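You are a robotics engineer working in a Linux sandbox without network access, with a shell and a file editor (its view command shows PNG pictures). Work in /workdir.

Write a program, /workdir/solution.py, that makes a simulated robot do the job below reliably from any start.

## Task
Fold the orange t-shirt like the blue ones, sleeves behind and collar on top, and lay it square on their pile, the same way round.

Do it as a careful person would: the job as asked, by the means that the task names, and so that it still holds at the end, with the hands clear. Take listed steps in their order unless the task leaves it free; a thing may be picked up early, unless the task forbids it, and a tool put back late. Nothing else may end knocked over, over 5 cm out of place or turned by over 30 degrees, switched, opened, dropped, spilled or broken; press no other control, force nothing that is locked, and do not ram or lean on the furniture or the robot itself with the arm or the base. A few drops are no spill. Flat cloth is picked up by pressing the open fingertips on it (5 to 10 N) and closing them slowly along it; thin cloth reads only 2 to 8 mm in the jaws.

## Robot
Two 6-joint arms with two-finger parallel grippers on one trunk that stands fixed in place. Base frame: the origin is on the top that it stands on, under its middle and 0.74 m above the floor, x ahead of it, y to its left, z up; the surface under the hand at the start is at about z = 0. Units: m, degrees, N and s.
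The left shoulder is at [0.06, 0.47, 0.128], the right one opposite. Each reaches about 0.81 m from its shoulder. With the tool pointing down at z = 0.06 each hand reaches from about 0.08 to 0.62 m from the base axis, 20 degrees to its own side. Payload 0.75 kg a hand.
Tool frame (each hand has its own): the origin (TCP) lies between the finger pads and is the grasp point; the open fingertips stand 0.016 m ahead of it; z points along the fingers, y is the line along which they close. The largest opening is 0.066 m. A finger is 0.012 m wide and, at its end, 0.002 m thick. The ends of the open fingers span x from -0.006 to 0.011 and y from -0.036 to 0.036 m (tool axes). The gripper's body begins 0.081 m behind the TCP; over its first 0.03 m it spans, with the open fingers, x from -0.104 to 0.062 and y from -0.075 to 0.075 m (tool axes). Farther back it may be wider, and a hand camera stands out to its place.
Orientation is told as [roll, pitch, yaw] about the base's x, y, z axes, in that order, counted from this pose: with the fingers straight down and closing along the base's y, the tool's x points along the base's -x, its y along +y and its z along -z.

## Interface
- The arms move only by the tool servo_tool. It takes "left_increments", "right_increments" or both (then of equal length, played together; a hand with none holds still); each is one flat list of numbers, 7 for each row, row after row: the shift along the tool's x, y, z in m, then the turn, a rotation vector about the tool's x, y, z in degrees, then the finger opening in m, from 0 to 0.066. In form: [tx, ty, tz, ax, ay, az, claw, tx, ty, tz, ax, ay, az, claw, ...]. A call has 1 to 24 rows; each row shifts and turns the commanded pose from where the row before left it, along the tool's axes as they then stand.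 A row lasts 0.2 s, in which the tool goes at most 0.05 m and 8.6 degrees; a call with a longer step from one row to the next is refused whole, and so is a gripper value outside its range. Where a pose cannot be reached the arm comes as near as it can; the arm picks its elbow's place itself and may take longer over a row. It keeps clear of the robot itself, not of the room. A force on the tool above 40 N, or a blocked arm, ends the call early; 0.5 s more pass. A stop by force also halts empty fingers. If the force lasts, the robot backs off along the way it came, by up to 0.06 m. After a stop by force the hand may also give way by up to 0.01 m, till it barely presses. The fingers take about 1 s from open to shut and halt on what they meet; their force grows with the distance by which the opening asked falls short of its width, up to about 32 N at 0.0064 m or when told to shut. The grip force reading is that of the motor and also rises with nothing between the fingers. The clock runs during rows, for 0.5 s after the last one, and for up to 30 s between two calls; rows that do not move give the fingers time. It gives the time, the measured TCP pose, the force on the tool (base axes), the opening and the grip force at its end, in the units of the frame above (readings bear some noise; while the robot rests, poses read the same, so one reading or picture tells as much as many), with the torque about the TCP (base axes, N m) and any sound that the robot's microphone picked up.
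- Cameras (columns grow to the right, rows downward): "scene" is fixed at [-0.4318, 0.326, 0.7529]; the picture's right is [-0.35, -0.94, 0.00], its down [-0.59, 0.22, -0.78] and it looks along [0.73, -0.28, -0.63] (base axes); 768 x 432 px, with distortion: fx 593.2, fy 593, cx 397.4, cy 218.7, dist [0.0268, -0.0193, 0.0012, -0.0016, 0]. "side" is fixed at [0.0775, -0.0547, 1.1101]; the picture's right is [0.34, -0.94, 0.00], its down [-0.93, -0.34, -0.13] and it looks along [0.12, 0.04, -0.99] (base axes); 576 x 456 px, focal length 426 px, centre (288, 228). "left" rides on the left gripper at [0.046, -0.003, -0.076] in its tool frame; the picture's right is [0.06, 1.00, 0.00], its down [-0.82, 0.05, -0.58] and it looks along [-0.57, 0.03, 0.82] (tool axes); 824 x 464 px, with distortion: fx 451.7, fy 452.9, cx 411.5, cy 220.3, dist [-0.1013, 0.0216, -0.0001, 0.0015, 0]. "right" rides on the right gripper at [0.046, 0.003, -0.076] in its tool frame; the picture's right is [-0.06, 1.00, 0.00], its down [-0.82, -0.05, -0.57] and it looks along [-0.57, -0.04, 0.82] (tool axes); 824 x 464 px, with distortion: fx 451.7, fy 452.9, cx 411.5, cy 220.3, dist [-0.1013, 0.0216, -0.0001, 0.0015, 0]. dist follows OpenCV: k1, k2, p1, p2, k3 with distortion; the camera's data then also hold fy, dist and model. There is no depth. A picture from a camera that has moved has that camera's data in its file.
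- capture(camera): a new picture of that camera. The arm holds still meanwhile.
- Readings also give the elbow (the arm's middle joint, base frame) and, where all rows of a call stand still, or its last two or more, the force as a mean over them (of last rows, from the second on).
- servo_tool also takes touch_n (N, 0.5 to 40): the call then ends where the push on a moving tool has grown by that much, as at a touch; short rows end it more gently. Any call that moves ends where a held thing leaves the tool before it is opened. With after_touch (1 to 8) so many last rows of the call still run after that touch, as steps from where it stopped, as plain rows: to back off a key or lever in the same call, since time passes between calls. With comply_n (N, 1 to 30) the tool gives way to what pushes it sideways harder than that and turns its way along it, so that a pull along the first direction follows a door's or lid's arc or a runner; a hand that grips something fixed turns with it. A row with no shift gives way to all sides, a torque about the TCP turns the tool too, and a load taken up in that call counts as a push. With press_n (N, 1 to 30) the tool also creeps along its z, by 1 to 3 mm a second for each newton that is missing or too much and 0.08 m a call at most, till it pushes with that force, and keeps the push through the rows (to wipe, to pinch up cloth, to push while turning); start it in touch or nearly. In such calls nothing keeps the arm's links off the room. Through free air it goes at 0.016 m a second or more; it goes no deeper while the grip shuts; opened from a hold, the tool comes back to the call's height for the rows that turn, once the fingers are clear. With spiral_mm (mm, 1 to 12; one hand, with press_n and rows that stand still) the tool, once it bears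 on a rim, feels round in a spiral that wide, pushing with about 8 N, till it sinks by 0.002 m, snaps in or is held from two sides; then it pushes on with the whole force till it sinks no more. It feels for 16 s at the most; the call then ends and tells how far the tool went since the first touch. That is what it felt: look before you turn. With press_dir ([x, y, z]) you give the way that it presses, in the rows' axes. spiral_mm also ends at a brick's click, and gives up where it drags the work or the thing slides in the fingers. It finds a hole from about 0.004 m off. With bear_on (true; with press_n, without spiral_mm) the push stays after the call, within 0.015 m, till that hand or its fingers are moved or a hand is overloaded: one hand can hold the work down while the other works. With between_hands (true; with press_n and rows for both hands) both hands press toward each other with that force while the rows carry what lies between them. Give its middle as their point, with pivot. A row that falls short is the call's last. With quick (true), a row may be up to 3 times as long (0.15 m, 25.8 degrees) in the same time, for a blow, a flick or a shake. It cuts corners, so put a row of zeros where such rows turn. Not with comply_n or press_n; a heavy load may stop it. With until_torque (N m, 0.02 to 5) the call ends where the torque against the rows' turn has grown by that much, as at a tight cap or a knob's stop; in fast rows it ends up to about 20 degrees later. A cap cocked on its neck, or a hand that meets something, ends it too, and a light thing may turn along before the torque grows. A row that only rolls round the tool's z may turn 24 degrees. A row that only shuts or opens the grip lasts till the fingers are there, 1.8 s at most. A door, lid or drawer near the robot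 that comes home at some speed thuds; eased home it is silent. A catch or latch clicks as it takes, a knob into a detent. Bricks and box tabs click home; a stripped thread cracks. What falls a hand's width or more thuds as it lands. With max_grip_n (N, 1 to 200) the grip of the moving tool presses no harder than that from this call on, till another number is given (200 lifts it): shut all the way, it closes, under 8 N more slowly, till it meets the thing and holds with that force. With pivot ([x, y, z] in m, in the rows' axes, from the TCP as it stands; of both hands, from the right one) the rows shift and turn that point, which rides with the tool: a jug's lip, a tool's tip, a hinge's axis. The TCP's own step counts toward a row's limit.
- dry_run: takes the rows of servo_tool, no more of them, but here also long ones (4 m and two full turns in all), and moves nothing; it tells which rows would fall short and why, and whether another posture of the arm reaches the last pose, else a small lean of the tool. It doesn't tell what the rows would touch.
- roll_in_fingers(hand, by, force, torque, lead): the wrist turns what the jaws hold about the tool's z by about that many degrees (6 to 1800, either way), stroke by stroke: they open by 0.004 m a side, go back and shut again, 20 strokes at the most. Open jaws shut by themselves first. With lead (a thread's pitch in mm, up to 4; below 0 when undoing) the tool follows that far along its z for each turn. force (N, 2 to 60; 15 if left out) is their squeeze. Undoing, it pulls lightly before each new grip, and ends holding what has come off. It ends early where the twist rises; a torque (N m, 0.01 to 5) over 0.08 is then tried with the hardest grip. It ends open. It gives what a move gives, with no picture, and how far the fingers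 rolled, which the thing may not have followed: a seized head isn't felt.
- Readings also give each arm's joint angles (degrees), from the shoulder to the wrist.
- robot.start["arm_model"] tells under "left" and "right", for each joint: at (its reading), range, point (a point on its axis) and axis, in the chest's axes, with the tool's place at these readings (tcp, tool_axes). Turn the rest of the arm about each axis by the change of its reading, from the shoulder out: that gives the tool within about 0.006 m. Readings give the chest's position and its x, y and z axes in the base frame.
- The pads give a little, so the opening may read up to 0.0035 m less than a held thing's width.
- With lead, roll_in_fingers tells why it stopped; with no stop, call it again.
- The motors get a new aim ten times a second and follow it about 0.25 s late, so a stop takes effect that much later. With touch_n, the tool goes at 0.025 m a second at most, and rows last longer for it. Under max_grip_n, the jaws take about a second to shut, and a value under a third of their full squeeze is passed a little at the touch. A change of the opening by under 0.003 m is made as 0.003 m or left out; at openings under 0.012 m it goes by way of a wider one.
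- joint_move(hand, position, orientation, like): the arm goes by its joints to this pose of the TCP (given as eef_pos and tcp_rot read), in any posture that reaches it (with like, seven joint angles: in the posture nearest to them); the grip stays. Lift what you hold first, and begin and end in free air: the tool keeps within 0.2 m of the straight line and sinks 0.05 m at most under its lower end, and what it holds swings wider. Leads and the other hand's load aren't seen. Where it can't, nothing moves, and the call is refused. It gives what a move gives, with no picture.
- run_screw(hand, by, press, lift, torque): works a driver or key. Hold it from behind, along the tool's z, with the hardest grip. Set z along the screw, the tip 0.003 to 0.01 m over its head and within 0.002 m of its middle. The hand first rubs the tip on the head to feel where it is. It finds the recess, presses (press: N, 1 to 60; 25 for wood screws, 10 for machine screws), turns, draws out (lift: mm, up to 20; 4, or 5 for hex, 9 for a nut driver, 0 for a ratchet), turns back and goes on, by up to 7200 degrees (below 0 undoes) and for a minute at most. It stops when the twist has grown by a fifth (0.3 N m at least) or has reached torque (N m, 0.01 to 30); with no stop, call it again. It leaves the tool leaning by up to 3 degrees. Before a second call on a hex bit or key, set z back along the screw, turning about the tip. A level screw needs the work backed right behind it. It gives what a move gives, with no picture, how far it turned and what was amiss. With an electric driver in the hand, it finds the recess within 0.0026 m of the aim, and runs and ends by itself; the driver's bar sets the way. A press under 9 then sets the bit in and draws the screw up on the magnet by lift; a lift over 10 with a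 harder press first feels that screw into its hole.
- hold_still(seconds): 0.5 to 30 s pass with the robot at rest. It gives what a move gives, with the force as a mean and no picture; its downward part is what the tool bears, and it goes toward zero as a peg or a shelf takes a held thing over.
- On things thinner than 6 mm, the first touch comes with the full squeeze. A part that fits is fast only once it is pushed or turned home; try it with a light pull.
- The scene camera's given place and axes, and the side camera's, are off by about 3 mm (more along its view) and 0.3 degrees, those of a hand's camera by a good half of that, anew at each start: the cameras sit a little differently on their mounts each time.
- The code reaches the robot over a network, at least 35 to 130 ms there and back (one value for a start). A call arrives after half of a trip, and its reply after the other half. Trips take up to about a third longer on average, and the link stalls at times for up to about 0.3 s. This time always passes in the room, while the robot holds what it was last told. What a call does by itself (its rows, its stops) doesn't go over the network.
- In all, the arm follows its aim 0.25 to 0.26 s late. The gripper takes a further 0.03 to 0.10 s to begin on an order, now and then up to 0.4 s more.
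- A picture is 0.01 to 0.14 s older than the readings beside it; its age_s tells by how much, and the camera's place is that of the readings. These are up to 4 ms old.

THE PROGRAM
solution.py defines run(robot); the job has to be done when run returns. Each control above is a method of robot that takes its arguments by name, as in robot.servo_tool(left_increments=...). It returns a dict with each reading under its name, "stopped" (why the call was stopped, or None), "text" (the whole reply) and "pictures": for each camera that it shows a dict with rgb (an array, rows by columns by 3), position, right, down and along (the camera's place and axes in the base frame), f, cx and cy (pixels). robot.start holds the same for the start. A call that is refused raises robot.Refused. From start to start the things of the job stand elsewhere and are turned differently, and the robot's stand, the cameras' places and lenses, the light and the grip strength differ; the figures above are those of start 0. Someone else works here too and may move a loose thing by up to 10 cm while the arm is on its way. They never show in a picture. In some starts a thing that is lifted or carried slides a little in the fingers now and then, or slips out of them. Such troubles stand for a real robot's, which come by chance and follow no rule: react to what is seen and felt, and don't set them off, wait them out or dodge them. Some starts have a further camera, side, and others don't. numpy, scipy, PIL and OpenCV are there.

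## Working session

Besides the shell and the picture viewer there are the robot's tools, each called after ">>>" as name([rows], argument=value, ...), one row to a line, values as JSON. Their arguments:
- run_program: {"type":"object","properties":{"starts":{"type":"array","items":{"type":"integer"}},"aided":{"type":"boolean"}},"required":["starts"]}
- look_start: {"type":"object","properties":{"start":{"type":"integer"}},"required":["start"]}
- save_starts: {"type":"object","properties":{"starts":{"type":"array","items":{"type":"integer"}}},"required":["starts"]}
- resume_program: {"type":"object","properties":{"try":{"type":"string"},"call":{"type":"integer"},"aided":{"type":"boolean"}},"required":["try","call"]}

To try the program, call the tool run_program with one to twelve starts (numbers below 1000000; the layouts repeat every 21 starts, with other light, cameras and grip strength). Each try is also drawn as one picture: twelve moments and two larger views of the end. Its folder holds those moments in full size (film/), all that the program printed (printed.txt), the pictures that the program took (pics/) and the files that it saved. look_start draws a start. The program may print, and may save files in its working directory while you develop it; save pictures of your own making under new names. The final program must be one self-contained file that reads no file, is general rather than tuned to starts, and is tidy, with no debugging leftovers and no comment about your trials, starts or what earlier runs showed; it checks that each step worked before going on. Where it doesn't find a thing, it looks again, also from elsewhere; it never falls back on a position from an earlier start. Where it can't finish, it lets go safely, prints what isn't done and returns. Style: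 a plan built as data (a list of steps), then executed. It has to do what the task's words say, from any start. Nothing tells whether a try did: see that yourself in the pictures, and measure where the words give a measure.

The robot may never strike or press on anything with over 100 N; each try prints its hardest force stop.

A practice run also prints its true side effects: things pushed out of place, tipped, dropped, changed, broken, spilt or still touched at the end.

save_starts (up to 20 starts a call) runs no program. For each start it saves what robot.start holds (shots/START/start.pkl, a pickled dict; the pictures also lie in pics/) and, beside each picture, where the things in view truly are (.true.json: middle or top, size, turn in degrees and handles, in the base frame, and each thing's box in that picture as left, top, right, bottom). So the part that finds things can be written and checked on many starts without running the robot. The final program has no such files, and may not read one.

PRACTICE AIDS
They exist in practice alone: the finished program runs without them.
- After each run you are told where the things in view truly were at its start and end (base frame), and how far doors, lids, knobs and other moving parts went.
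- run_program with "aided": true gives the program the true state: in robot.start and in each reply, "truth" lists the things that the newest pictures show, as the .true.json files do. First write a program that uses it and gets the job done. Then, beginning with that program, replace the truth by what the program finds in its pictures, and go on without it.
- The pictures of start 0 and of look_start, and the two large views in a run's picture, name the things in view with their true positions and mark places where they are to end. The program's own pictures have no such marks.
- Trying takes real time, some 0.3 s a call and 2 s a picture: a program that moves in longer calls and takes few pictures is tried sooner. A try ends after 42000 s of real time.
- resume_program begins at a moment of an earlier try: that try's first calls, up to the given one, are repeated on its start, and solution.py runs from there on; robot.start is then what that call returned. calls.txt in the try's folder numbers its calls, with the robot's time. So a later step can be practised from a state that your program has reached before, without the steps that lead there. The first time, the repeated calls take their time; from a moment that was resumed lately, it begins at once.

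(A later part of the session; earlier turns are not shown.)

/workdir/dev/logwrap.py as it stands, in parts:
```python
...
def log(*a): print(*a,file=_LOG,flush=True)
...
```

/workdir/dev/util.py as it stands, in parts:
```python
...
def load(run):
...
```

```bash
cd /workdir && cat dev/lib4.py && cat dev/e14.py && ls runs
```

```text
def look(b,tag):
    pic=b.cap('side'); b.cap('scene'); b.r.mark(tag); b.mask=orange(rectify(pic,.004)); return b.mask
class Frame:
    def __init__(s,o,u):
        s.o=np.array(o[:2],float); s.u=unit(u) if np.ndim(u) else np.array([np.cos(np.radians(u)),np.sin(np.radians(u))]); s.v=np.array([-s.u[1],s.u[0]]); s.ang=np.degrees(np.arctan2(s.u[1],s.u[0]))
    def __call__(s,a,b): return s.o+a*s.u+b*s.v
    def inv(s,P): P=np.asarray(P)-s.o; return np.stack([P@s.u,P@s.v],-1)
def pts(m): return np.c_[GX[m],GY[m]]
def fit(m,u=(1.,0)):
    P=pts(m); F=Frame(P.mean(0),u)
    for k in range(3):
        q=F.inv(P); e=q[:,0].max(); A=np.arange(e-.2,e-.06,.01)
        E=np.array([[q[abs(q[:,0]-a)<.003,1].min(),q[abs(q[:,0]-a)<.003,1].max()] for a in A])
        c=np.polyfit(A,E.mean(1),1); F=Frame(F(0,c[1]),F.u+c[0]*F.v)
    q=F.inv(P); mid=abs(q[:,1])<.08; F=Frame(F(q[mid,0].min(),0),F.u)
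    log('fit',F.o,F.u,'width %.3f len %.3f'%(np.median(E[:,1]-E[:,0]),np.ptp(q[mid,0])))
    return F,F.inv(P)
def span(q,a=None,b=None):
    r=q[abs(q[:,0]-a)<.003,1] if b is None else q[abs(q[:,1]-b)<.003,0]
    return np.array([r.min(),r.max()]) if len(r) else np.array([np.nan,np.nan])
def wrap(a): return (a+180)%360-180
def park(b,hands=SH): b.move({h:[PARK[h]] for h in hands})
def tip(h,v): return v[:3]+axes(h,v)@[.0025,0,.016]
def offset(pic,mask,p,z):
    n,k=45,22; d=np.arange(-n,n+1)*.001; X,Y=np.meshgrid(p[0]+d,p[1]+d,indexing='ij')
    uv=np.nan_to_num(project(pic,np.stack([X,Y,X*0+z],-1)),nan=-9).astype(np.float32)
    f=cv2.remap(pic['rgb'],uv[...,0],uv[...,1],cv2.INTER_LINEAR).astype(np.float32); t=f.sum(-1)
    on=(f[...,0]-f[...,1])/(t+30)>.17; off=~on&(t>170); s=(on*1.-off).astype(np.float32)*np.exp(-((X-p[0])**2+(Y-p[1])**2)/.04**2).astype(np.float32)
    d=np.arange(-n-k,n+k+1)*.001; X,Y=np.meshgrid(p[0]+d,p[1]+d,indexing='ij'); c=cell(np.stack([X,Y],-1)).astype(np.float32)
    ref=cv2.remap(mask.astype(np.float32),c[...,0],c[...,1],cv2.INTER_LINEAR)*2-1
    sc=cv2.matchTemplate(ref,s,cv2.TM_CCORR); d=np.arange(-k,k+1.); sc-=.5*(d[:,None]**2+d[None]**2)
    i=np.unravel_index(np.argmax(sc),sc.shape); e=-(np.array(i)-k)*.001
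    log('    offset',e*1000,'agree %.2f'%(sc.max()/(np.abs(s).sum()+1))); return e
def pinch(s,goals,force=10,z=0.):
    """goals: hand -> (point, ridge direction or None, opening, least tilt)"""
    near={}; aim={}
    for h,(p,ridge,w,t) in goals.items():
        g=np.r_[p[:2],0,s.attitude(h,p,ridge),w]
        if ridge is None: g[3]=max(g[3],t)
        g[:3]+=np.r_[p[:2],z+.03]-tip(h,g); near[h]=g; aim[h]=np.array(p[:2])
    s.move({h:[np.r_[g[:2],max(.1,min(.18,s.cmd[h][2])),g[3:]],g] for h,g in near.items()})
    for h in near: aim[h]=aim[h]+offset(s.cap(h),s.mask,aim[h],z+.004)
    for k in range(3):
        e={h:aim[h]-tip(h,s.pose(h))[:2] for h in near}; log('    aim',{h:v*1000 for h,v in e.items()})
        if max(np.linalg.norm(v) for v in e.values())<.0025: break
        s.play({h:[s.cmd[h]+np.r_[e[h],-.005,0,0,0,0]] for h in near})
    s.move({h:[s.cmd[h]-[0,0,tip(h,s.pose(h))[2]-z+.003,0,0,0,0]] for h in near},speed=.015)
    for k in range(5):
        step={}
        for h in near:
            F=s.last[h+'_wrist_force'][2]; r=np.hypot(*(s.cmd[h][:2]-SH[h][:2]))
            if F<force-2.5: step[h]=[s.cmd[h]-[0,0,np.clip((force-F)*r*r/280+.001,.003,.012),0,0,0,0]]
        if not step: break
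        s.play(step)
    log('    landed',{h:(aim[h]-tip(h,s.pose(h))[:2])*1000 for h in near},k)
    for h in near: s.cap(h)
    s.play({h:[np.r_[s.cmd[h][:6],0]] for h in near},max_grip_n=30); s.show('shut',near)
    s.floor={h:s.pose(h)[2] for h in near}
    s.play({h:[np.r_[s.cmd[h][:2],s.floor[h]+.02,s.cmd[h][3:]]] for h in near}); s.show('lifted',near)
    return all(s.last[h+'_opening']>.0005 for h in near)
def letgo(b,hands,w=.025):
    b.play({h:[np.r_[b.cmd[h][:6],w]] for h in hands})
    b.move({h:[b.cmd[h]+np.r_[-axes(h,b.cmd[h])[:,2]*.04+[0,0,.06],0,0,0,0]] for h in hands},speed=.03)
class Pair:
    def __init__(s,b):
        s.b=b; d=(b.pose('left')-b.pose('right'))[:2]; s.D=np.linalg.norm(d); s.ang=np.degrees(np.arctan2(d[1],d[0]))-90; s.extra=0
        s.yaw={h:b.cmd[h][5]+np.degrees(azim(h,b.cmd[h]))-s.ang for h in SH}
        s.F=Frame((b.pose('left')+b.pose('right'))[:2]/2,s.ang)
    def at(s,F,a,z,tilt=(0,0)):
        out={}
        for h,sg,t in zip(SH,(1,-1),tilt):
            p=F(a,sg*(s.D+s.extra)/2); out[h]=V([*p,z],t,wrap(s.yaw[h]+F.ang-np.degrees(azim(h,p))))
        return out
    def go(s,ways,**kw): return s.b.move({h:[w[h] for w in ways] for h in SH},**kw)
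    def gap(s): return np.linalg.norm((s.b.pose('left')-s.b.pose('right'))[:3])
def turned(h,g,p,z,rot=None):
    R=axes(h,g) if rot is None else Rot.from_rotvec(rot,degrees=True).as_matrix()@axes(h,g)
    q=np.r_[p,z]; v=np.r_[q,angles(h,q,R),g[6]]; v[5]=g[5]+wrap(v[5]-g[5]); v[:3]+=q-tip(h,v); return v
def flip(b,F,sg,jobs):
    """jobs: hand -> (a, b, end b, apex height, end height, end roll, ridge, opening)"""
    ok=pinch(b,{h:(F(j[0],sg*j[1]),j[6],j[7],0) for h,j in jobs.items()}); ways={}
    for h,(a,b0,b1,top,end,roll,_,_) in jobs.items():
        g=b.cmd[h]; p=tip(h,g)[:2]; d=sg*(b1-b0)*F.v; ax=np.r_[F.u,0]*sg
        ways[h]=[turned(h,g,p+d*t,z,ax*roll*r) for t,z,r in ((.35,top*.85+.01,0),(.55,top+.005,.3),(.8,(top+end)/2+.005,.7),(1,end,1))]
    b.move(ways,speed=.025); b.show('flipped',jobs); b.cap('scene'); b.r.mark('hang flip'); letgo(b,list(jobs),.02); park(b,list(jobs))
def sleeve_point(m,F,sg):
    q=F.inv(pts(m)); s=q[(q[:,0]<.2)]; e=(s[:,1]*sg).max(); s=s[s[:,1]*sg>e-.04]; return s[:,0].mean(),(s[:,1]*sg).mean()
def hem_point(m,F,sg,inset=.017):
    q=F.inv(pts(m)); e=span(q,b=sg*.11)[1]; return e-.02,(span(q,a=e-.025)*sg).max()-inset
def sides(b,m,W=.09,loss=.035):
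    F,q=fit(m)
    def hem(m,sg): a,bb=hem_point(m,F,sg); log('hem',a,bb); return (a,bb,.058,.055,.018,35,F.u,.028)
    def slv(m,sg): a,bb=sleeve_point(m,F,sg); log('sleeve',a,bb); return (a,bb,2*W-bb+loss,bb-W-.01,.02,0,None,.034)
    flip(b,F,-1,{'left':hem(m,-1),'right':slv(m,-1)}); m=look(b,'right side')
    flip(b,F,1,{'left':hem(m,1)}); m=look(b,'left hem')
    flip(b,F,1,{'left':slv(m,1)}); m=look(b,'strip')
    q=F.inv(pts(m)); log('strip',np.array([span(q,a=a) for a in np.arange(.04,.4,.04)]).T)
    return F,m
def half(b,F,m,Lf=.222):
    q=F.inv(pts(m)); e=np.mean([span(q,b=x)[1] for x in(-.05,0,.05)]); c=span(q,a=e-.025).mean(); S=.063
    pinch(b,{'left':(F(span(q,b=c+S)[1]-.022,c+S),None,.034,20),'right':(F(span(q,b=c-S)[1]-.022,c-S),None,.034,35)})
    P=Pair(b); P.extra=.012; a0=e-.022; a1=2*Lf-a0+.02; R=a0-Lf; c=span(q,a=.06).mean(); G=Frame(F(0,c),F.u)
    P.go([P.at(G,a0-.45*R,.55*R+.03,(20,35)),P.at(G,Lf-.02,R+.01,(20,35)),P.at(G,a1+.04,.085,(15,40)),P.at(G,a1,.042,(10,45))],speed=.03); b.show('folded')
    letgo(b,SH); park(b); m=look(b,'package'); return m
def carry(b,F,m):
    q=F.inv(pts(m)); c=np.mean([span(q,a=a).mean() for a in(.06,.1,.15)]); F=Frame(F(span(q,b=c+.055)[0]/2+span(q,b=c-.055)[0]/2,c),F.u); q=F.inv(pts(m)); L=span(q,b=0)[1]; S=.066; a=.04
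    log('package',L,np.array([span(q,a=a) for a in np.arange(.03,.22,.03)]).T)
    pinch(b,{'left':(F(a,S),None,.044,10),'right':(F(a,-S),None,.044,45)},force=12)
    P=Pair(b); P.extra=.012; h=L-a
    T=b.r.pile; T=Frame(T['centre'],T['yaw']+90)
    P.go([P.at(P.F,.07,.11,(15,40)),P.at(P.F,.14,h+.10,(25,35))],speed=.03,wait=1); b.show('hang'); b.cap('scene'); b.r.mark('hang package')
    t=(45,10); P.go([P.at(T,-.108,h+.10,t)],speed=.03,wait=2); b.cap('scene'); b.r.mark('hang over')
    P.go([P.at(T,-.108,h+.042+.005,t),P.at(T,-.108+h*.7,.042+h*.3+.03,t),P.at(T,-.115+h,.042+.032,t)],speed=.025); b.show('end'); b.cap('scene'); b.r.mark('hang end')
    letgo(b,SH); park(b); return look(b,'done')
def run(robot):
    robot=Logged(robot); b=Bot(robot); b.cmd={h:PARK[h].copy() for h in SH}
    m=look(b,'begin'); F,q=fit(m,(-1,0)); S=.135
    pinch(b,{'left':(F(span(q,b=-S)[0]+.02,-S),F.v,.034,0),'right':(F(span(q,b=S)[0]+.02,S),F.v,.034,0)})
    P=Pair(b); P.extra=.025; G=Frame([.13,.2],-6)
    P.go([P.at(P.F,-.06,.2),P.at(G,.36,.41,(20,0))]); log('gap',P.gap(),P.D)
    P.go([P.at(G,.34,.35,(20,0)),P.at(G,.1,.085,(5,0)),P.at(G,.05,.03)],speed=.04); b.show('laid')
    letgo(b,SH); park(b); m=look(b,'flat')
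    F,m=sides(b,m); m=half(b,F,m); carry(b,F,m)
003_start0
004_start0
004_start5
004_start9
005_start0
005_start11
005_start12
005_start13
005_start14
005_start15
005_start16
005_start18
005_start19
005_start2
005_start4
005_start8
007_start0
007_start1
007_start10
007_start12
007_start15
007_start17
007_start2
007_start5
007_start6
007_start7
007_start8
007_start9
008_start0
009_start0
010_start7
011_start7
012_start7
013_start7
```

```bash
cd /workdir && cat dev/logwrap.py dev/lib2.py dev/lib4.py dev/e14.py > solution.py && python3 -c "
import pickle,glob
f=open('runs/012_start7/log.pkl','rb')
n,name,kw,d=pickle.load(f)
print(name,[ (o['name'],o['centre']) for o in d.get('truth',[])])
while True:
    try: n,name,kw,d=pickle.load(f)
    except EOFError: break
    if name=='capture': print(n,kw,[ (o['name'],o['centre'],o.get('yaw')) for o in d.get('truth',[])]); 
    if n>6: break
"; cat dev/strip.py dev/zoom.py dev/fake.py
```

```text
start [('orange t-shirt', [0.394, 0.119, 0.006]), ('shallow washing basket', [0.48, 0.65, 0.03])]
1 {'camera': 'side'} [('orange t-shirt', [0.394, 0.119, 0.006], None), ('shallow washing basket', [0.48, 0.65, 0.03], -90.0)]
2 {'camera': 'scene'} [('orange t-shirt', [0.394, 0.119, 0.006], None), ('shallow washing basket', [0.48, 0.65, 0.03], -90.0)]
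4 {'camera': 'left'} [('orange t-shirt', [0.394, 0.119, 0.006], None), ('folded blue t-shirt', [0.232, -0.139, 0.031], -62.0), ('folded blue t-shirt', [0.23, -0.143, 0.01], -64.0)]
5 {'camera': 'right'} [('orange t-shirt', [0.394, 0.119, 0.006], None), ('folded blue t-shirt', [0.232, -0.139, 0.031], -62.0), ('folded blue t-shirt', [0.23, -0.143, 0.01], -64.0)]
import sys,glob; sys.path.insert(0,'/workdir/dev')
from util import *
XR,YR=(-.08,.62),(-.42,.48)
def px(p,res): return (int(round((YR[1]-p[1])/res)),int(round((XR[1]-p[0])/res)))
def marks(run,cam='side',res=.002):
    L=load(run); last={}; out=[]
    for n,name,kw,d in L:
        if name=='mark':
            if kw.startswith('hang'): im=cv2.resize(last['scene']['rgb'][:,100:656,::-1],(450,350)); out.append((kw,im)); continue
            im=ortho(last[cam],.004,res,XR,YR); t=d.get('truth_now')
            if t:
                for p,c in zip(t['own_corners']+[t['neck']],[(255,0,0),(255,0,0),(0,200,0),(0,200,0),(255,0,255)]): cv2.circle(im,px(p,res),3,c,-1)
            out.append((kw,im))
        else: last.update(d.get('pictures') or {})
    return out
if __name__=='__main__':
    r=marks(sys.argv[1]); mont([x[1] for x in r],int(sys.argv[3]) if len(sys.argv)>3 else 4,sys.argv[2],1,[x[0] for x in r])
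import sys; sys.path.insert(0,'/workdir/dev')
from util import *
run=sys.argv[1]; tags=sys.argv[3].split(','); cam=sys.argv[4] if len(sys.argv)>4 else 'scene'
L=load(run); last={}; ims=[];lab=[]
for n,name,kw,d in L:
    if name=='mark' and kw in tags:
        p=last[cam]; rgb=p['rgb']; f=rgb.astype(float); m=(f[...,0]-f[...,1])/(f.sum(-1)+30)>.17
        ys,xs=np.nonzero(m); cx,cy=int(np.median(xs)),int(np.median(ys)); w,h=150,110
        x0=min(max(cx-w,0),rgb.shape[1]-2*w); y0=min(max(cy-h,0),rgb.shape[0]-2*h)
        ims.append(cv2.resize(rgb[y0:y0+2*h,x0:x0+2*w,::-1],None,fx=2,fy=2,interpolation=cv2.INTER_CUBIC)); lab.append(kw)
    elif name!='mark': last.update(d.get('pictures') or {})
mont(ims,3,sys.argv[2],1,lab)
"""dry check of solution.py: a kinematic stand-in that replays still pictures"""
import sys,os; sys.path.insert(0,'/workdir/dev')
from util import *
from scipy.spatial.transform import Rotation as Rot
R0=np.diag([-1.,1,-1])
class Fake:
    class Refused(Exception): pass
    def __init__(s,run,n):
        L=load(run); s.pics={}; s.rep={}
        for k,name,kw,d in L:
            if k>n: break
            if name!='mark': s.pics.update(d.get('pictures') or {}); s.rep.update(d)
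        s.start=dict(s.rep,pictures=s.pics); s.P={h:(np.array(s.rep[h+'_eef_pos']),Rot.from_euler('xyz',s.rep[h+'_tcp_rot'],degrees=True).as_matrix()@R0) for h in('left','right')}
    def capture(s,camera): return dict(s.rep,pictures={camera:s.pics[camera]},text='')
    def dry_run(s,**kw): return {'text':'every row is in reach','stopped':None}
    def servo_tool(s,**kw):
        r=dict(s.rep,text='',stopped=None,pictures={})
        for h in s.P:
            if h+'_increments' not in kw: continue
            p,R=s.P[h]; rows=np.reshape(kw[h+'_increments'],(-1,7)); k=3 if kw.get('quick') else 1
            assert np.isfinite(rows).all() and np.linalg.norm(rows[:,:3],axis=1).max()<=.05*k and np.linalg.norm(rows[:,3:6],axis=1).max()<=8.6*k,rows
            for w in rows: p=p+R@w[:3]; R=R@Rot.from_rotvec(w[3:6],degrees=True).as_matrix()
            s.P[h]=p,R; r[h+'_eef_pos']=list(p); r[h+'_tcp_rot']=list(Rot.from_matrix(R@R0).as_euler('xyz',degrees=True)); r[h+'_opening']=max(.003,w[6]); r[h+'_wrist_force']=[0,0,12. if p[2]<.03 else 0]; r[h+'_gripper_force']=30
        r['time']=s.rep['time']+.5+.2*len(rows); s.rep=r; return r
if __name__=='__main__':
    os.makedirs('/tmp/999_start0',exist_ok=True); f=Fake('/workdir/'+sys.argv[1],int(sys.argv[2])); os.chdir('/tmp/999_start0'); sys.path.insert(0,'/workdir'); import solution; solution.run(f)
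```

>>> resume_program(try="007_start7", call=81, aided=true)

```text
start 7: the program ran to its end; ended at 282 s after 104 calls; force stops 0; side effects: none; picture: runs/014_start7/film.png
truly, at the start (base frame, m): orange t-shirt middle [0.158, 0.177, 0.028], its own corners (two of the hem, then the upper outer ends) [[0.121, 0.141, 0.002], [0.133, 0.201, 0.002], [0.092, 0.215, 0.01], [0.183, 0.112, 0.001]], the middle of its top edge [0.214, 0.205, 0.015], 20% lying open; shallow washing basket middle [0.48, 0.65, 0.03], turned -90.0 degrees; folded blue t-shirt middle [0.24, -0.138, 0.031], turned -64.0 degrees; folded blue t-shirt middle [0.237, -0.138, 0.01], turned -66.0 degrees
truly, at the end (base frame, m): orange t-shirt middle [0.228, -0.157, 0.058], its own corners (two of the hem, then the upper outer ends) [[0.19, -0.024, 0.002], [0.268, -0.257, 0.009], [0.246, -0.189, 0.095], [0.291, -0.119, 0.054]], the middle of its top edge [0.263, -0.138, 0.064], 24% lying open; shallow washing basket middle [0.48, 0.65, 0.03], turned -90.0 degrees
```

```bash
cd /workdir && python3 dev/strip.py runs/014_start7 view/a.png && cut -c1-220 runs/014_start7/log.txt | grep -v "aim" | head -120
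```

```text
#2 t=138.3 real=2 begin hem [[0.185, 0.273, 0.007], [0.199, -0.011, 0.008]] slv [[0.499, -0.128, 0.009], [0.489, 0.362, 0.005]] neck [0.562, 0.116, 0.002] open 0.82
fit [0.571 0.111] [-0.998  0.057] width 0.297 len 0.384
    offset [5. 0.] agree 0.99
    offset [ 3. -1.] agree 1.00
    landed {'left': array([-3.782,  1.835]), 'right': array([-3.117, -4.182])} 1
    shut t=152.5 left [0.514 0.244 0.018] [  1.   0. -67.] err mm [ 4.   1.1 10.6] F [-0.2, -0.6, 11.9] op 0.0062 4.3
    shut t=152.5 right [ 0.511 -0.018  0.023] [19. 15. 40.] err mm [ 4.8  1.9 13.4] F [2.2, 2.1, 10.3] op 0.0037 9.9
    lifted t=153.8 left [0.507 0.248 0.025] [ -2.   1. -67.] err mm [ -3.1   5.3 -12.9] F [1.4, -0.3, -5.3] op 0.0028 33.5
    lifted t=153.8 right [ 0.507 -0.024  0.033] [16. 14. 40.] err mm [ 0.2 -4.3 -9.9] F [-11.7, -9.8, -1.8] op 0.0037 9.8
gap 0.28605870026971736 0.27190016550197244
    laid t=160.1 left [0.2   0.339 0.036] [  1.   0. -57.] err mm [ 4.6 -3.1  5.6] F [2.3, -3.7, 4.1] op 0.0028 32.8
    laid t=160.1 right [0.171 0.048 0.025] [-0. -1.  1.] err mm [ 6.3  0.7 -5.2] F [4.6, 17.3, 3.2] op 0.0037 9.2
#20 t=168.2 real=213 flat hem [[0.464, 0.306, 0.002], [0.456, 0.018, 0.006]] slv [[0.176, -0.049, 0.005], [0.221, 0.385, 0.001]] neck [0.238, 0.176, 0.006] open 0.72
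fit [0.173 0.177] [ 1.    -0.013] width 0.308 len 0.334
hem 0.27247728542140337 0.12840545618885346
sleeve 0.030449020834592676 0.20186524842792966
    offset [ 5. -7.] agree 0.97
    offset [-3. 14.] agree 0.88
    landed {'left': array([-2.918,  3.87 ]), 'right': array([ 8.96 , -3.554])} 0
    shut t=182.8 left [0.456 0.035 0.021] [ 2.  1. 47.] err mm [6.  2.8 6.7] F [8.0, -7.4, 11.6] op 0.005 4.6
    shut t=182.8 right [ 0.187 -0.004  0.021] [ 1. -1.  1.] err mm [ 3.6  4.4 10.9] F [-1.3, -3.8, 14.6] op 0.0031 33.4
    lifted t=184.1 left [0.452 0.036 0.037] [ 0.  1. 47.] err mm [ 2.3  4.1 -4.2] F [-2.1, 3.9, 0.4] op 0.0019 32.9
    lifted t=184.1 right [ 0.184 -0.016  0.024] [-2. -1.  1.] err mm [  0.8  -7.3 -16.9] F [0.2, 0.6, -6.1] op 0.0031 33.0
    flipped t=187.1 left [0.449 0.111 0.024] [ 25. -24.  48.] err mm [-1.5 -0.2 -7.1] F [8.9, -8.2, -1.1] op 0.0019 33.4
    flipped t=187.1 right [0.194 0.176 0.037] [23. -1. -3.] err mm [ 8.4 -3.6  0.8] F [-3.7, -20.1, 5.8] op 0.0031 33.0
#33 t=187.1 real=428 hang flip hem [[0.47, 0.294, 0.002], [0.471, 0.091, 0.04]] slv [[0.195, 0.142, 0.01], [0.23, 0.383, 0.001]] neck [0.245, 0.188, 0.006] open 0.55
#38 t=194.1 real=498 right side hem [[0.47, 0.294, 0.002], [0.454, 0.069, 0.048]] slv [[0.194, 0.141, 0.043], [0.233, 0.389, 0.001]] neck [0.238, 0.188, 0.006] open 0.57
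hem 0.3115888207176358 0.11815227776053831
    offset [ 4. -1.] agree 0.97
    landed {'left': array([-2.465,  0.263])} 0
    shut t=205.3 left [0.495 0.285 0.021] [ 2.  0. 22.] err mm [ 4.8 -3.4 11.9] F [-0.8, -1.9, 10.0] op 0.0059 7.2
    lifted t=206.6 left [0.485 0.291 0.03 ] [-2.  1. 22.] err mm [ -4.9   2.1 -11. ] F [-1.0, 0.8, -6.5] op 0.0028 32.2
    flipped t=208.6 left [0.49  0.223 0.031] [-19.  31.  33.] err mm [ 0.6  3.5 -0.5] F [-12.8, 11.2, 1.2] op 0.0028 31.9
#47 t=208.6 real=644 hang flip hem [[0.47, 0.265, 0.023], [0.453, 0.07, 0.048]] slv [[0.196, 0.143, 0.043], [0.262, 0.385, 0.001]] neck [0.242, 0.187, 0.006] open 0.51
#52 t=214.6 real=675 left hem hem [[0.483, 0.279, 0.002], [0.453, 0.07, 0.048]] slv [[0.196, 0.143, 0.043], [0.262, 0.386, 0.001]] neck [0.242, 0.187, 0.006] open 0.53
sleeve 0.09478222270518717 0.20291528258302072
    offset [ 4. -2.] agree 0.97
    landed {'left': array([-2.406,  1.296])} 0
    shut t=222.0 left [0.279 0.371 0.018] [ 2.  0. -0.] err mm [ 6.7 -3.3  9.1] F [-1.8, -1.3, 21.3] op 0.0043 33.1
    lifted t=222.7 left [0.27  0.377 0.035] [-1.  0. -0.] err mm [-3.2  2.3 -3.4] F [-1.5, -0.8, -4.7] op 0.004 33.2
    flipped t=225.7 left [0.27  0.191 0.036] [-1.  1. 29.] err mm [ 0.1  7.3 -0.3] F [-3.3, 7.5, 1.0] op 0.004 33.3
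#61 t=225.7 real=803 hang flip hem [[0.484, 0.284, 0.002], [0.453, 0.07, 0.048]] slv [[0.198, 0.15, 0.044], [0.251, 0.205, 0.027]] neck [0.245, 0.192, 0.006] open 0.43
#66 t=232.1 real=844 strip hem [[0.484, 0.284, 0.002], [0.453, 0.07, 0.048]] slv [[0.198, 0.15, 0.043], [0.25, 0.198, 0.032]] neck [0.245, 0.192, 0.006] open 0.43
strip [[-0.064 -0.074 -0.079 -0.085 -0.088 -0.092 -0.109 -0.027    nan]
 [ 0.094  0.102  0.105  0.107  0.112  0.114  0.117  0.109    nan]]
    offset [14. -4.] agree 0.88
    offset [13. -8.] agree 0.88
    landed {'left': array([-7.461,  4.233]), 'right': array([-6.908, -7.392])} 0
    shut t=242.1 left [0.513 0.229 0.023] [21.  0. -0.] err mm [ 3.4 -1.5  9.6] F [-1.3, -0.9, 8.5] op 0.0034 32.6
    shut t=242.1 right [0.467 0.108 0.031] [41. -0.  1.] err mm [-2.9 12.5 23. ] F [2.1, 7.1, 13.1] op 0.004 33.2
    lifted t=242.9 left [0.506 0.233 0.029] [18.  0. -0.] err mm [ -4.1   2.6 -13.5] F [-0.2, 0.1, -5.9] op 0.0034 32.9
    lifted t=242.9 right [0.464 0.098 0.033] [36. -0.  1.] err mm [ -5.9   1.8 -17.8] F [-2.9, -3.0, -2.6] op 0.004 33.4
    folded t=245.2 left [0.341 0.265 0.047] [11.  0. 24.] err mm [ 3.4 -0.7  5.3] F [2.3, -1.6, 3.9] op 0.0034 33.3
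    folded t=245.2 right [0.342 0.112 0.04 ] [45. -1.  7.] err mm [ 6.5  0.5 -1.6] F [6.3, 11.8, 2.4] op 0.0037 32.8
#83 t=252.2 real=1061 package hem [[0.325, 0.291, 0.018], [0.343, 0.052, 0.002]] slv [[0.206, 0.143, 0.044], [0.263, 0.186, 0.031]] neck [0.251, 0.188, 0.006] open 0.28
package 0.19206258637622017 [[-0.089 -0.094 -0.098 -0.098 -0.135 -0.131    nan]
 [ 0.071  0.08   0.086  0.124  0.121  0.109    nan]]
    offset [ 1. -6.] agree 0.95
    offset [ 6. 14.] agree 0.93
    landed {'left': array([-4.929,  8.026]), 'right': array([ -3.401, -11.209])} 0
    shut t=262.9 left [0.234 0.243 0.023] [13.  1. -1.] err mm [ 7.4 -7.5 11.7] F [-2.6, 1.6, 21.6] op 0.005 22.0
    shut t=262.9 right [0.226 0.147 0.033] [48. -0.  1.] err mm [ 2.5  9.2 26.4] F [-1.9, -3.3, 15.9] op 0.0043 32.3
    lifted t=263.7 left [0.226 0.257 0.036] [ 9.  1. -1.] err mm [-0.4  5.8 -6.3] F [-2.0, -1.4, -6.0] op 0.0047 21.1
    lifted t=263.7 right [0.224 0.134 0.035] [43. -0.  1.] err mm [ -0.1  -3.7 -18.3] F [0.7, 1.0, -2.9] op 0.0043 33.6
    hang t=266.4 left [0.362 0.261 0.247] [ 24.   1. -19.] err mm [-4.1  1.  -4.7] F [-6.5, 1.2, -4.3] op 0.0047 20.5
    hang t=266.4 right [0.362 0.129 0.23 ] [42. -1. 12.] err mm [ -2.    3.2 -22. ] F [1.2, 3.1, -1.7] op 0.0043 33.2
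#95 t=266.4 real=1311 hang package hem [[0.396, 0.299, 0.012], [0.377, 0.047, 0.017]] slv [[0.335, 0.143, 0.219], [0.401, 0.166, 0.232]] neck [0.388, 0.192, 0.209] open 0.17
#97 t=271.0 real=1402 hang over hem [[0.189, -0.025, 0.002], [0.254, -0.266, 0.021]] slv [[0.124, -0.242, 0.257], [0.171, -0.176, 0.227]] neck [0.14, -0.187, 0.219] open 0.28
    end t=274.5 left [ 0.223 -0.059  0.073] [45.  0. 44.] err mm [-1.5 -0.1 -1.2] F [-1.6, -2.4, 4.1] op 0.004 33.3
    end t=274.5 right [ 0.276 -0.184  0.075] [10. -0. 47.] err mm [-3.  -1.9  0.9] F [-7.2, -4.3, 3.2] op 0.0043 32.4
#99 t=274.5 real=1481 hang end hem [[0.19, -0.024, 0.002], [0.268, -0.257, 0.009]] slv [[0.257, -0.188, 0.085], [0.288, -0.115, 0.057]] neck [0.262, -0.135, 0.064] open 0.23
#104 t=281.8 real=1545 done hem [[0.19, -0.024, 0.002], [0.268, -0.257, 0.009]] slv [[0.246, -0.189, 0.095], [0.291, -0.119, 0.054]] neck [0.263, -0.138, 0.064] open 0.24
```

View /workdir/view/a.png

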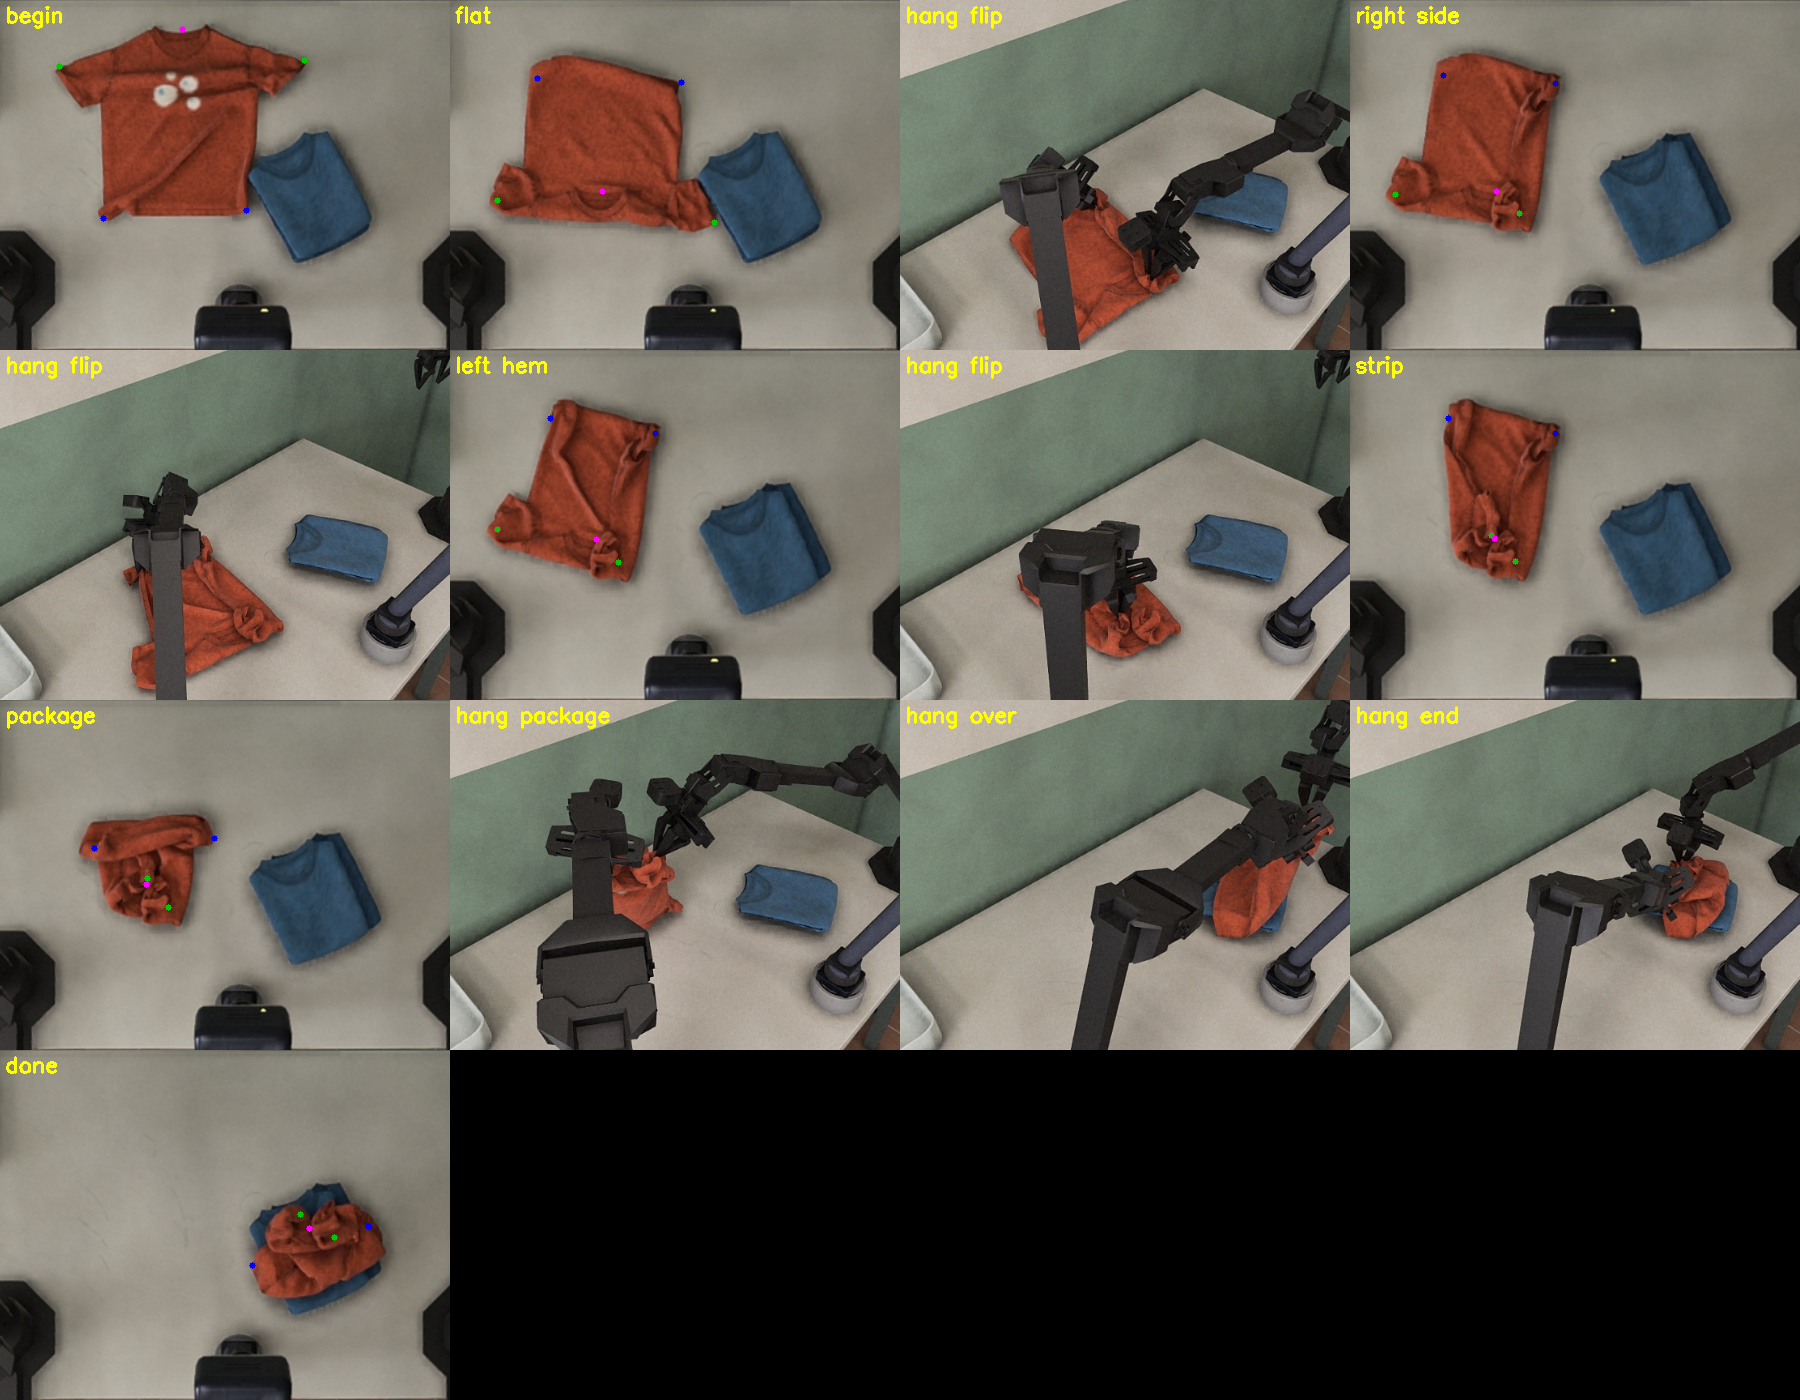

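```bash
cd /workdir; cat dev/piles.py; python3 dev/piles.py; which gcc cc g++ clang tcc; python3 -c "import numba" ; for r in 010 011 012 013; do python3 dev/strip.py runs/${r}_start7 view/r$r.png 5; done; python3 - <<'E'
import cv2,numpy as np
ims=[cv2.imread(f'/workdir/view/r{r}.png') for r in ('010','011','012','013')]
w=max(i.shape[1] for i in ims)
im=np.vstack([np.pad(i,((0,6),(0,w-i.shape[1]),(0,0))) for i in ims]); print(im.shape)
cv2.imwrite('/workdir/view/a.png',cv2.resize(im,None,fx=.8,fy=.8,interpolation=cv2.INTER_AREA))
E
```

```text
import json,glob,numpy as np
np.set_printoptions(precision=3,suppress=True,linewidth=200)
rows=[]
for d in sorted(glob.glob('shots/*'),key=lambda s:(int(s.split('/')[1])%21,int(s.split('/')[1]))):
    T={}
    for f in glob.glob(d+'/pics/*.true.json'):
        for o in json.load(open(f))['things']:
            k=o['name']+('T' if 'blue' in o['name'] and o['centre'][2]>.02 else ''); T[k]=o
    p=T['folded blue t-shirtT']; c=np.array(p['centre'][:2]); a=np.radians(p['yaw']+90); u=np.array([np.cos(a),np.sin(a)]); v=np.array([-u[1],u[0]])
    FL=c+.105*u+.07*v; NL=c-.115*u+.07*v; NR=c-.115*u-.07*v
    b=T.get('shallow washing basket',{}).get('centre',[0,0,0])
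    n=int(d.split('/')[1])
    print('%7d %2d'%(n,n%21),c,round(np.degrees(a)),p['size'],'FL',FL,'r=%.2f'%np.hypot(*(FL-[.06,.47])),'NL',NL,'r=%.2f'%np.hypot(*(NL-[.06,.47])),'rNR=%.2f'%np.hypot(*(NR-[.06,-.47])),'heap',T['orange t-shirt']['centre'][:2],'basket',b[:2])
      0  0 [ 0.259 -0.218] -17 [0.189, 0.229, 0.021] FL [ 0.38  -0.182] r=0.73 NL [ 0.169 -0.117] r=0.60 rNR=0.23 heap [0.158, 0.187] basket [0.48, 0.65]
     21  0 [ 0.259 -0.218] -17 [0.189, 0.229, 0.021] FL [ 0.38  -0.182] r=0.73 NL [ 0.169 -0.117] r=0.60 rNR=0.23 heap [0.158, 0.187] basket [0.48, 0.65]
     42  0 [ 0.259 -0.218] -17 [0.189, 0.229, 0.021] FL [ 0.38  -0.182] r=0.73 NL [ 0.169 -0.117] r=0.60 rNR=0.23 heap [0.158, 0.187] basket [0.48, 0.65]
  50001  0 [ 0.259 -0.218] -17 [0.189, 0.229, 0.021] FL [ 0.38  -0.182] r=0.73 NL [ 0.169 -0.117] r=0.60 rNR=0.23 heap [0.158, 0.187] basket [0, 0]
 333333  0 [ 0.259 -0.218] -17 [0.189, 0.229, 0.021] FL [ 0.38  -0.182] r=0.73 NL [ 0.169 -0.117] r=0.60 rNR=0.23 heap [0.158, 0.187] basket [0.48, 0.65]
 999999  0 [ 0.259 -0.218] -17 [0.189, 0.229, 0.021] FL [ 0.38  -0.182] r=0.73 NL [ 0.169 -0.117] r=0.60 rNR=0.23 heap [0.158, 0.187] basket [0.48, 0.65]
      1  1 [ 0.073 -0.228] 15 [0.189, 0.229, 0.021] FL [ 0.156 -0.133] r=0.61 NL [-0.056 -0.19 ] r=0.67 rNR=0.17 heap [0.12, 0.149] basket [0.43, 0.6]
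     22  1 [ 0.073 -0.228] 15 [0.189, 0.229, 0.021] FL [ 0.156 -0.133] r=0.61 NL [-0.056 -0.19 ] r=0.67 rNR=0.17 heap [0.12, 0.149] basket [0.43, 0.6]
      2  2 [ 0.207 -0.188] -6 [0.189, 0.229, 0.021] FL [ 0.319 -0.129] r=0.65 NL [ 0.1   -0.106] r=0.58 rNR=0.23 heap [0.147, 0.06] basket [0.43, 0.6]
     23  2 [ 0.207 -0.188] -6 [0.189, 0.229, 0.021] FL [ 0.319 -0.129] r=0.65 NL [ 0.1   -0.106] r=0.58 rNR=0.23 heap [0.147, 0.06] basket [0.43, 0.6]
 250007  2 [ 0.207 -0.188] -6 [0.189, 0.229, 0.021] FL [ 0.319 -0.129] r=0.65 NL [ 0.1   -0.106] r=0.58 rNR=0.23 heap [0.147, 0.06] basket [0.43, 0.6]
 812345  2 [ 0.207 -0.188] -6 [0.189, 0.229, 0.021] FL [ 0.319 -0.129] r=0.65 NL [ 0.1   -0.106] r=0.58 rNR=0.23 heap [0.147, 0.06] basket [0.43, 0.6]
      3  3 [ 0.233 -0.251] -14 [0.189, 0.229, 0.021] FL [ 0.352 -0.208] r=0.74 NL [ 0.138 -0.155] r=0.63 rNR=0.18 heap [0.219, 0.025] basket [0.48, 0.55]
 654321  3 [ 0.233 -0.251] -14 [0.189, 0.229, 0.021] FL [ 0.352 -0.208] r=0.74 NL [ 0.138 -0.155] r=0.63 rNR=0.18 heap [0.219, 0.025] basket [0, 0]
      4  4 [ 0.099 -0.216] -17 [0.189, 0.229, 0.021] FL [ 0.22 -0.18] r=0.67 NL [ 0.009 -0.115] r=0.59 rNR=0.24 heap [0.069, 0.162] basket [0, 0]
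 900001  4 [ 0.099 -0.216] -17 [0.189, 0.229, 0.021] FL [ 0.22 -0.18] r=0.67 NL [ 0.009 -0.115] r=0.59 rNR=0.24 heap [0.069, 0.162] basket [0.43, 0.65]
      5  5 [ 0.24  -0.265] 0 [0.189, 0.229, 0.021] FL [ 0.345 -0.195] r=0.72 NL [ 0.125 -0.195] r=0.67 rNR=0.15 heap [0.237, 0.173] basket [0.48, 0.65]
    257  5 [ 0.24  -0.265] 0 [0.189, 0.229, 0.021] FL [ 0.345 -0.195] r=0.72 NL [ 0.125 -0.195] r=0.67 rNR=0.15 heap [0.237, 0.173] basket [0.48, 0.65]
   2504  5 [ 0.24  -0.265] 0 [0.189, 0.229, 0.021] FL [ 0.345 -0.195] r=0.72 NL [ 0.125 -0.195] r=0.67 rNR=0.15 heap [0.237, 0.173] basket [0.48, 0.65]
 700019  5 [ 0.24  -0.265] 0 [0.189, 0.229, 0.021] FL [ 0.345 -0.195] r=0.72 NL [ 0.125 -0.195] r=0.67 rNR=0.15 heap [0.237, 0.173] basket [0.48, 0.65]
      6  6 [ 0.156 -0.177] -7 [0.189, 0.229, 0.021] FL [ 0.269 -0.12 ] r=0.63 NL [ 0.05  -0.094] r=0.56 rNR=0.24 heap [0.232, 0.161] basket [0.48, 0.6]
      7  7 [ 0.24  -0.138] 26 [0.189, 0.229, 0.021] FL [ 0.304 -0.029] r=0.56 NL [ 0.106 -0.125] r=0.60 rNR=0.24 heap [0.158, 0.177] basket [0.48, 0.65]
   7777  7 [ 0.24  -0.138] 26 [0.189, 0.229, 0.021] FL [ 0.304 -0.029] r=0.56 NL [ 0.106 -0.125] r=0.60 rNR=0.24 heap [0.158, 0.177] basket [0, 0]
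 500500  7 [ 0.24  -0.138] 26 [0.189, 0.229, 0.021] FL [ 0.304 -0.029] r=0.56 NL [ 0.106 -0.125] r=0.60 rNR=0.24 heap [0.158, 0.177] basket [0, 0]
 950950  7 [ 0.24  -0.138] 26 [0.189, 0.229, 0.021] FL [ 0.304 -0.029] r=0.56 NL [ 0.106 -0.125] r=0.60 rNR=0.24 heap [0.158, 0.177] basket [0.48, 0.65]
      8  8 [ 0.199 -0.216] 28 [0.189, 0.229, 0.021] FL [ 0.259 -0.105] r=0.61 NL [ 0.065 -0.208] r=0.68 rNR=0.16 heap [0.148, 0.184] basket [0, 0]
      9  9 [ 0.192 -0.201] -18 [0.189, 0.229, 0.021] FL [ 0.313 -0.167] r=0.69 NL [ 0.104 -0.099] r=0.57 rNR=0.24 heap [0.23, 0.156] basket [0.48, 0.65]
  99990  9 [ 0.192 -0.201] -18 [0.189, 0.229, 0.021] FL [ 0.313 -0.167] r=0.69 NL [ 0.104 -0.099] r=0.57 rNR=0.24 heap [0.23, 0.156] basket [0, 0]
     10 10 [ 0.252 -0.206] 1 [0.189, 0.229, 0.021] FL [ 0.356 -0.134] r=0.67 NL [ 0.136 -0.138] r=0.61 rNR=0.21 heap [0.168, 0.085] basket [0.48, 0.6]
    388 10 [ 0.252 -0.206] 1 [0.189, 0.229, 0.021] FL [ 0.356 -0.134] r=0.67 NL [ 0.136 -0.138] r=0.61 rNR=0.21 heap [0.168, 0.085] basket [0.48, 0.6]
     11 11 [ 0.254 -0.226] -25 [0.189, 0.229, 0.021] FL [ 0.379 -0.207] r=0.75 NL [ 0.179 -0.114] r=0.60 rNR=0.24 heap [0.162, 0.073] basket [0, 0]
     12 12 [ 0.071 -0.226] -21 [0.189, 0.229, 0.021] FL [ 0.194 -0.198] r=0.68 NL [-0.011 -0.119] r=0.59 rNR=0.25 heap [0.187, 0.094] basket [0.43, 0.6]
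     13 13 [ 0.179 -0.214] -27 [0.189, 0.229, 0.021] FL [ 0.304 -0.199] r=0.71 NL [ 0.108 -0.099] r=0.57 rNR=0.25 heap [0.134, 0.122] basket [0.43, 0.65]
     14 14 [ 0.151 -0.202] 27 [0.189, 0.229, 0.021] FL [ 0.213 -0.092] r=0.58 NL [ 0.017 -0.192] r=0.66 rNR=0.15 heap [0.112, 0.142] basket [0.43, 0.6]
 480011 14 [ 0.151 -0.202] 27 [0.189, 0.229, 0.021] FL [ 0.213 -0.092] r=0.58 NL [ 0.017 -0.192] r=0.66 rNR=0.15 heap [0.112, 0.142] basket [0, 0]
     15 15 [ 0.165 -0.236] 4 [0.189, 0.229, 0.021] FL [ 0.265 -0.159] r=0.66 NL [ 0.045 -0.174] r=0.64 rNR=0.16 heap [0.167, 0.049] basket [0.43, 0.6]
     16 16 [ 0.151 -0.214] 31 [0.189, 0.229, 0.021] FL [ 0.205 -0.1  ] r=0.59 NL [ 0.016 -0.213] r=0.68 rNR=0.14 heap [0.173, 0.164] basket [0.48, 0.65]
   1003 16 [ 0.151 -0.214] 31 [0.189, 0.229, 0.021] FL [ 0.205 -0.1  ] r=0.59 NL [ 0.016 -0.213] r=0.68 rNR=0.14 heap [0.173, 0.164] basket [0.48, 0.65]
     17 17 [ 0.108 -0.205] 8 [0.189, 0.229, 0.021] FL [ 0.202 -0.121] r=0.61 NL [-0.016 -0.152] r=0.63 rNR=0.19 heap [0.182, 0.132] basket [0.43, 0.6]
    101 17 [ 0.108 -0.205] 8 [0.189, 0.229, 0.021] FL [ 0.202 -0.121] r=0.61 NL [-0.016 -0.152] r=0.63 rNR=0.19 heap [0.182, 0.132] basket [0.43, 0.6]
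     18 18 [ 0.22  -0.255] -15 [0.189, 0.229, 0.021] FL [ 0.34  -0.215] r=0.74 NL [ 0.127 -0.158] r=0.63 rNR=0.18 heap [0.245, 0.071] basket [0.48, 0.55]
  12345 18 [ 0.22  -0.255] -15 [0.189, 0.229, 0.021] FL [ 0.34  -0.215] r=0.74 NL [ 0.127 -0.158] r=0.63 rNR=0.18 heap [0.245, 0.071] basket [0, 0]
 123456 18 [ 0.22  -0.255] -15 [0.189, 0.229, 0.021] FL [ 0.34  -0.215] r=0.74 NL [ 0.127 -0.158] r=0.63 rNR=0.18 heap [0.245, 0.071] basket [0.48, 0.55]
     19 19 [ 0.266 -0.271] 17 [0.189, 0.229, 0.021] FL [ 0.346 -0.173] r=0.70 NL [ 0.136 -0.238] r=0.71 rNR=0.15 heap [0.213, 0.08] basket [0, 0]
     20 20 [ 0.222 -0.246] 9 [0.189, 0.229, 0.021] FL [ 0.315 -0.16 ] r=0.68 NL [ 0.097 -0.195] r=0.67 rNR=0.15 heap [0.228, 0.053] basket [0.48, 0.55]
(2824, 2250, 3)which: no gcc in (/usr/local/sbin:/usr/local/bin:/usr/sbin:/usr/bin:/sbin:/bin)
which: no cc in (/usr/local/sbin:/usr/local/bin:/usr/sbin:/usr/bin:/sbin:/bin)
which: no g++ in (/usr/local/sbin:/usr/local/bin:/usr/sbin:/usr/bin:/sbin:/bin)
which: no clang in (/usr/local/sbin:/usr/local/bin:/usr/sbin:/usr/bin:/sbin:/bin)
which: no tcc in (/usr/local/sbin:/usr/local/bin:/usr/sbin:/usr/bin:/sbin:/bin)
Traceback (most recent call last):
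  File "<string>", line 1, in <module>
    import numba
ModuleNotFoundError: No module named 'numba'
```

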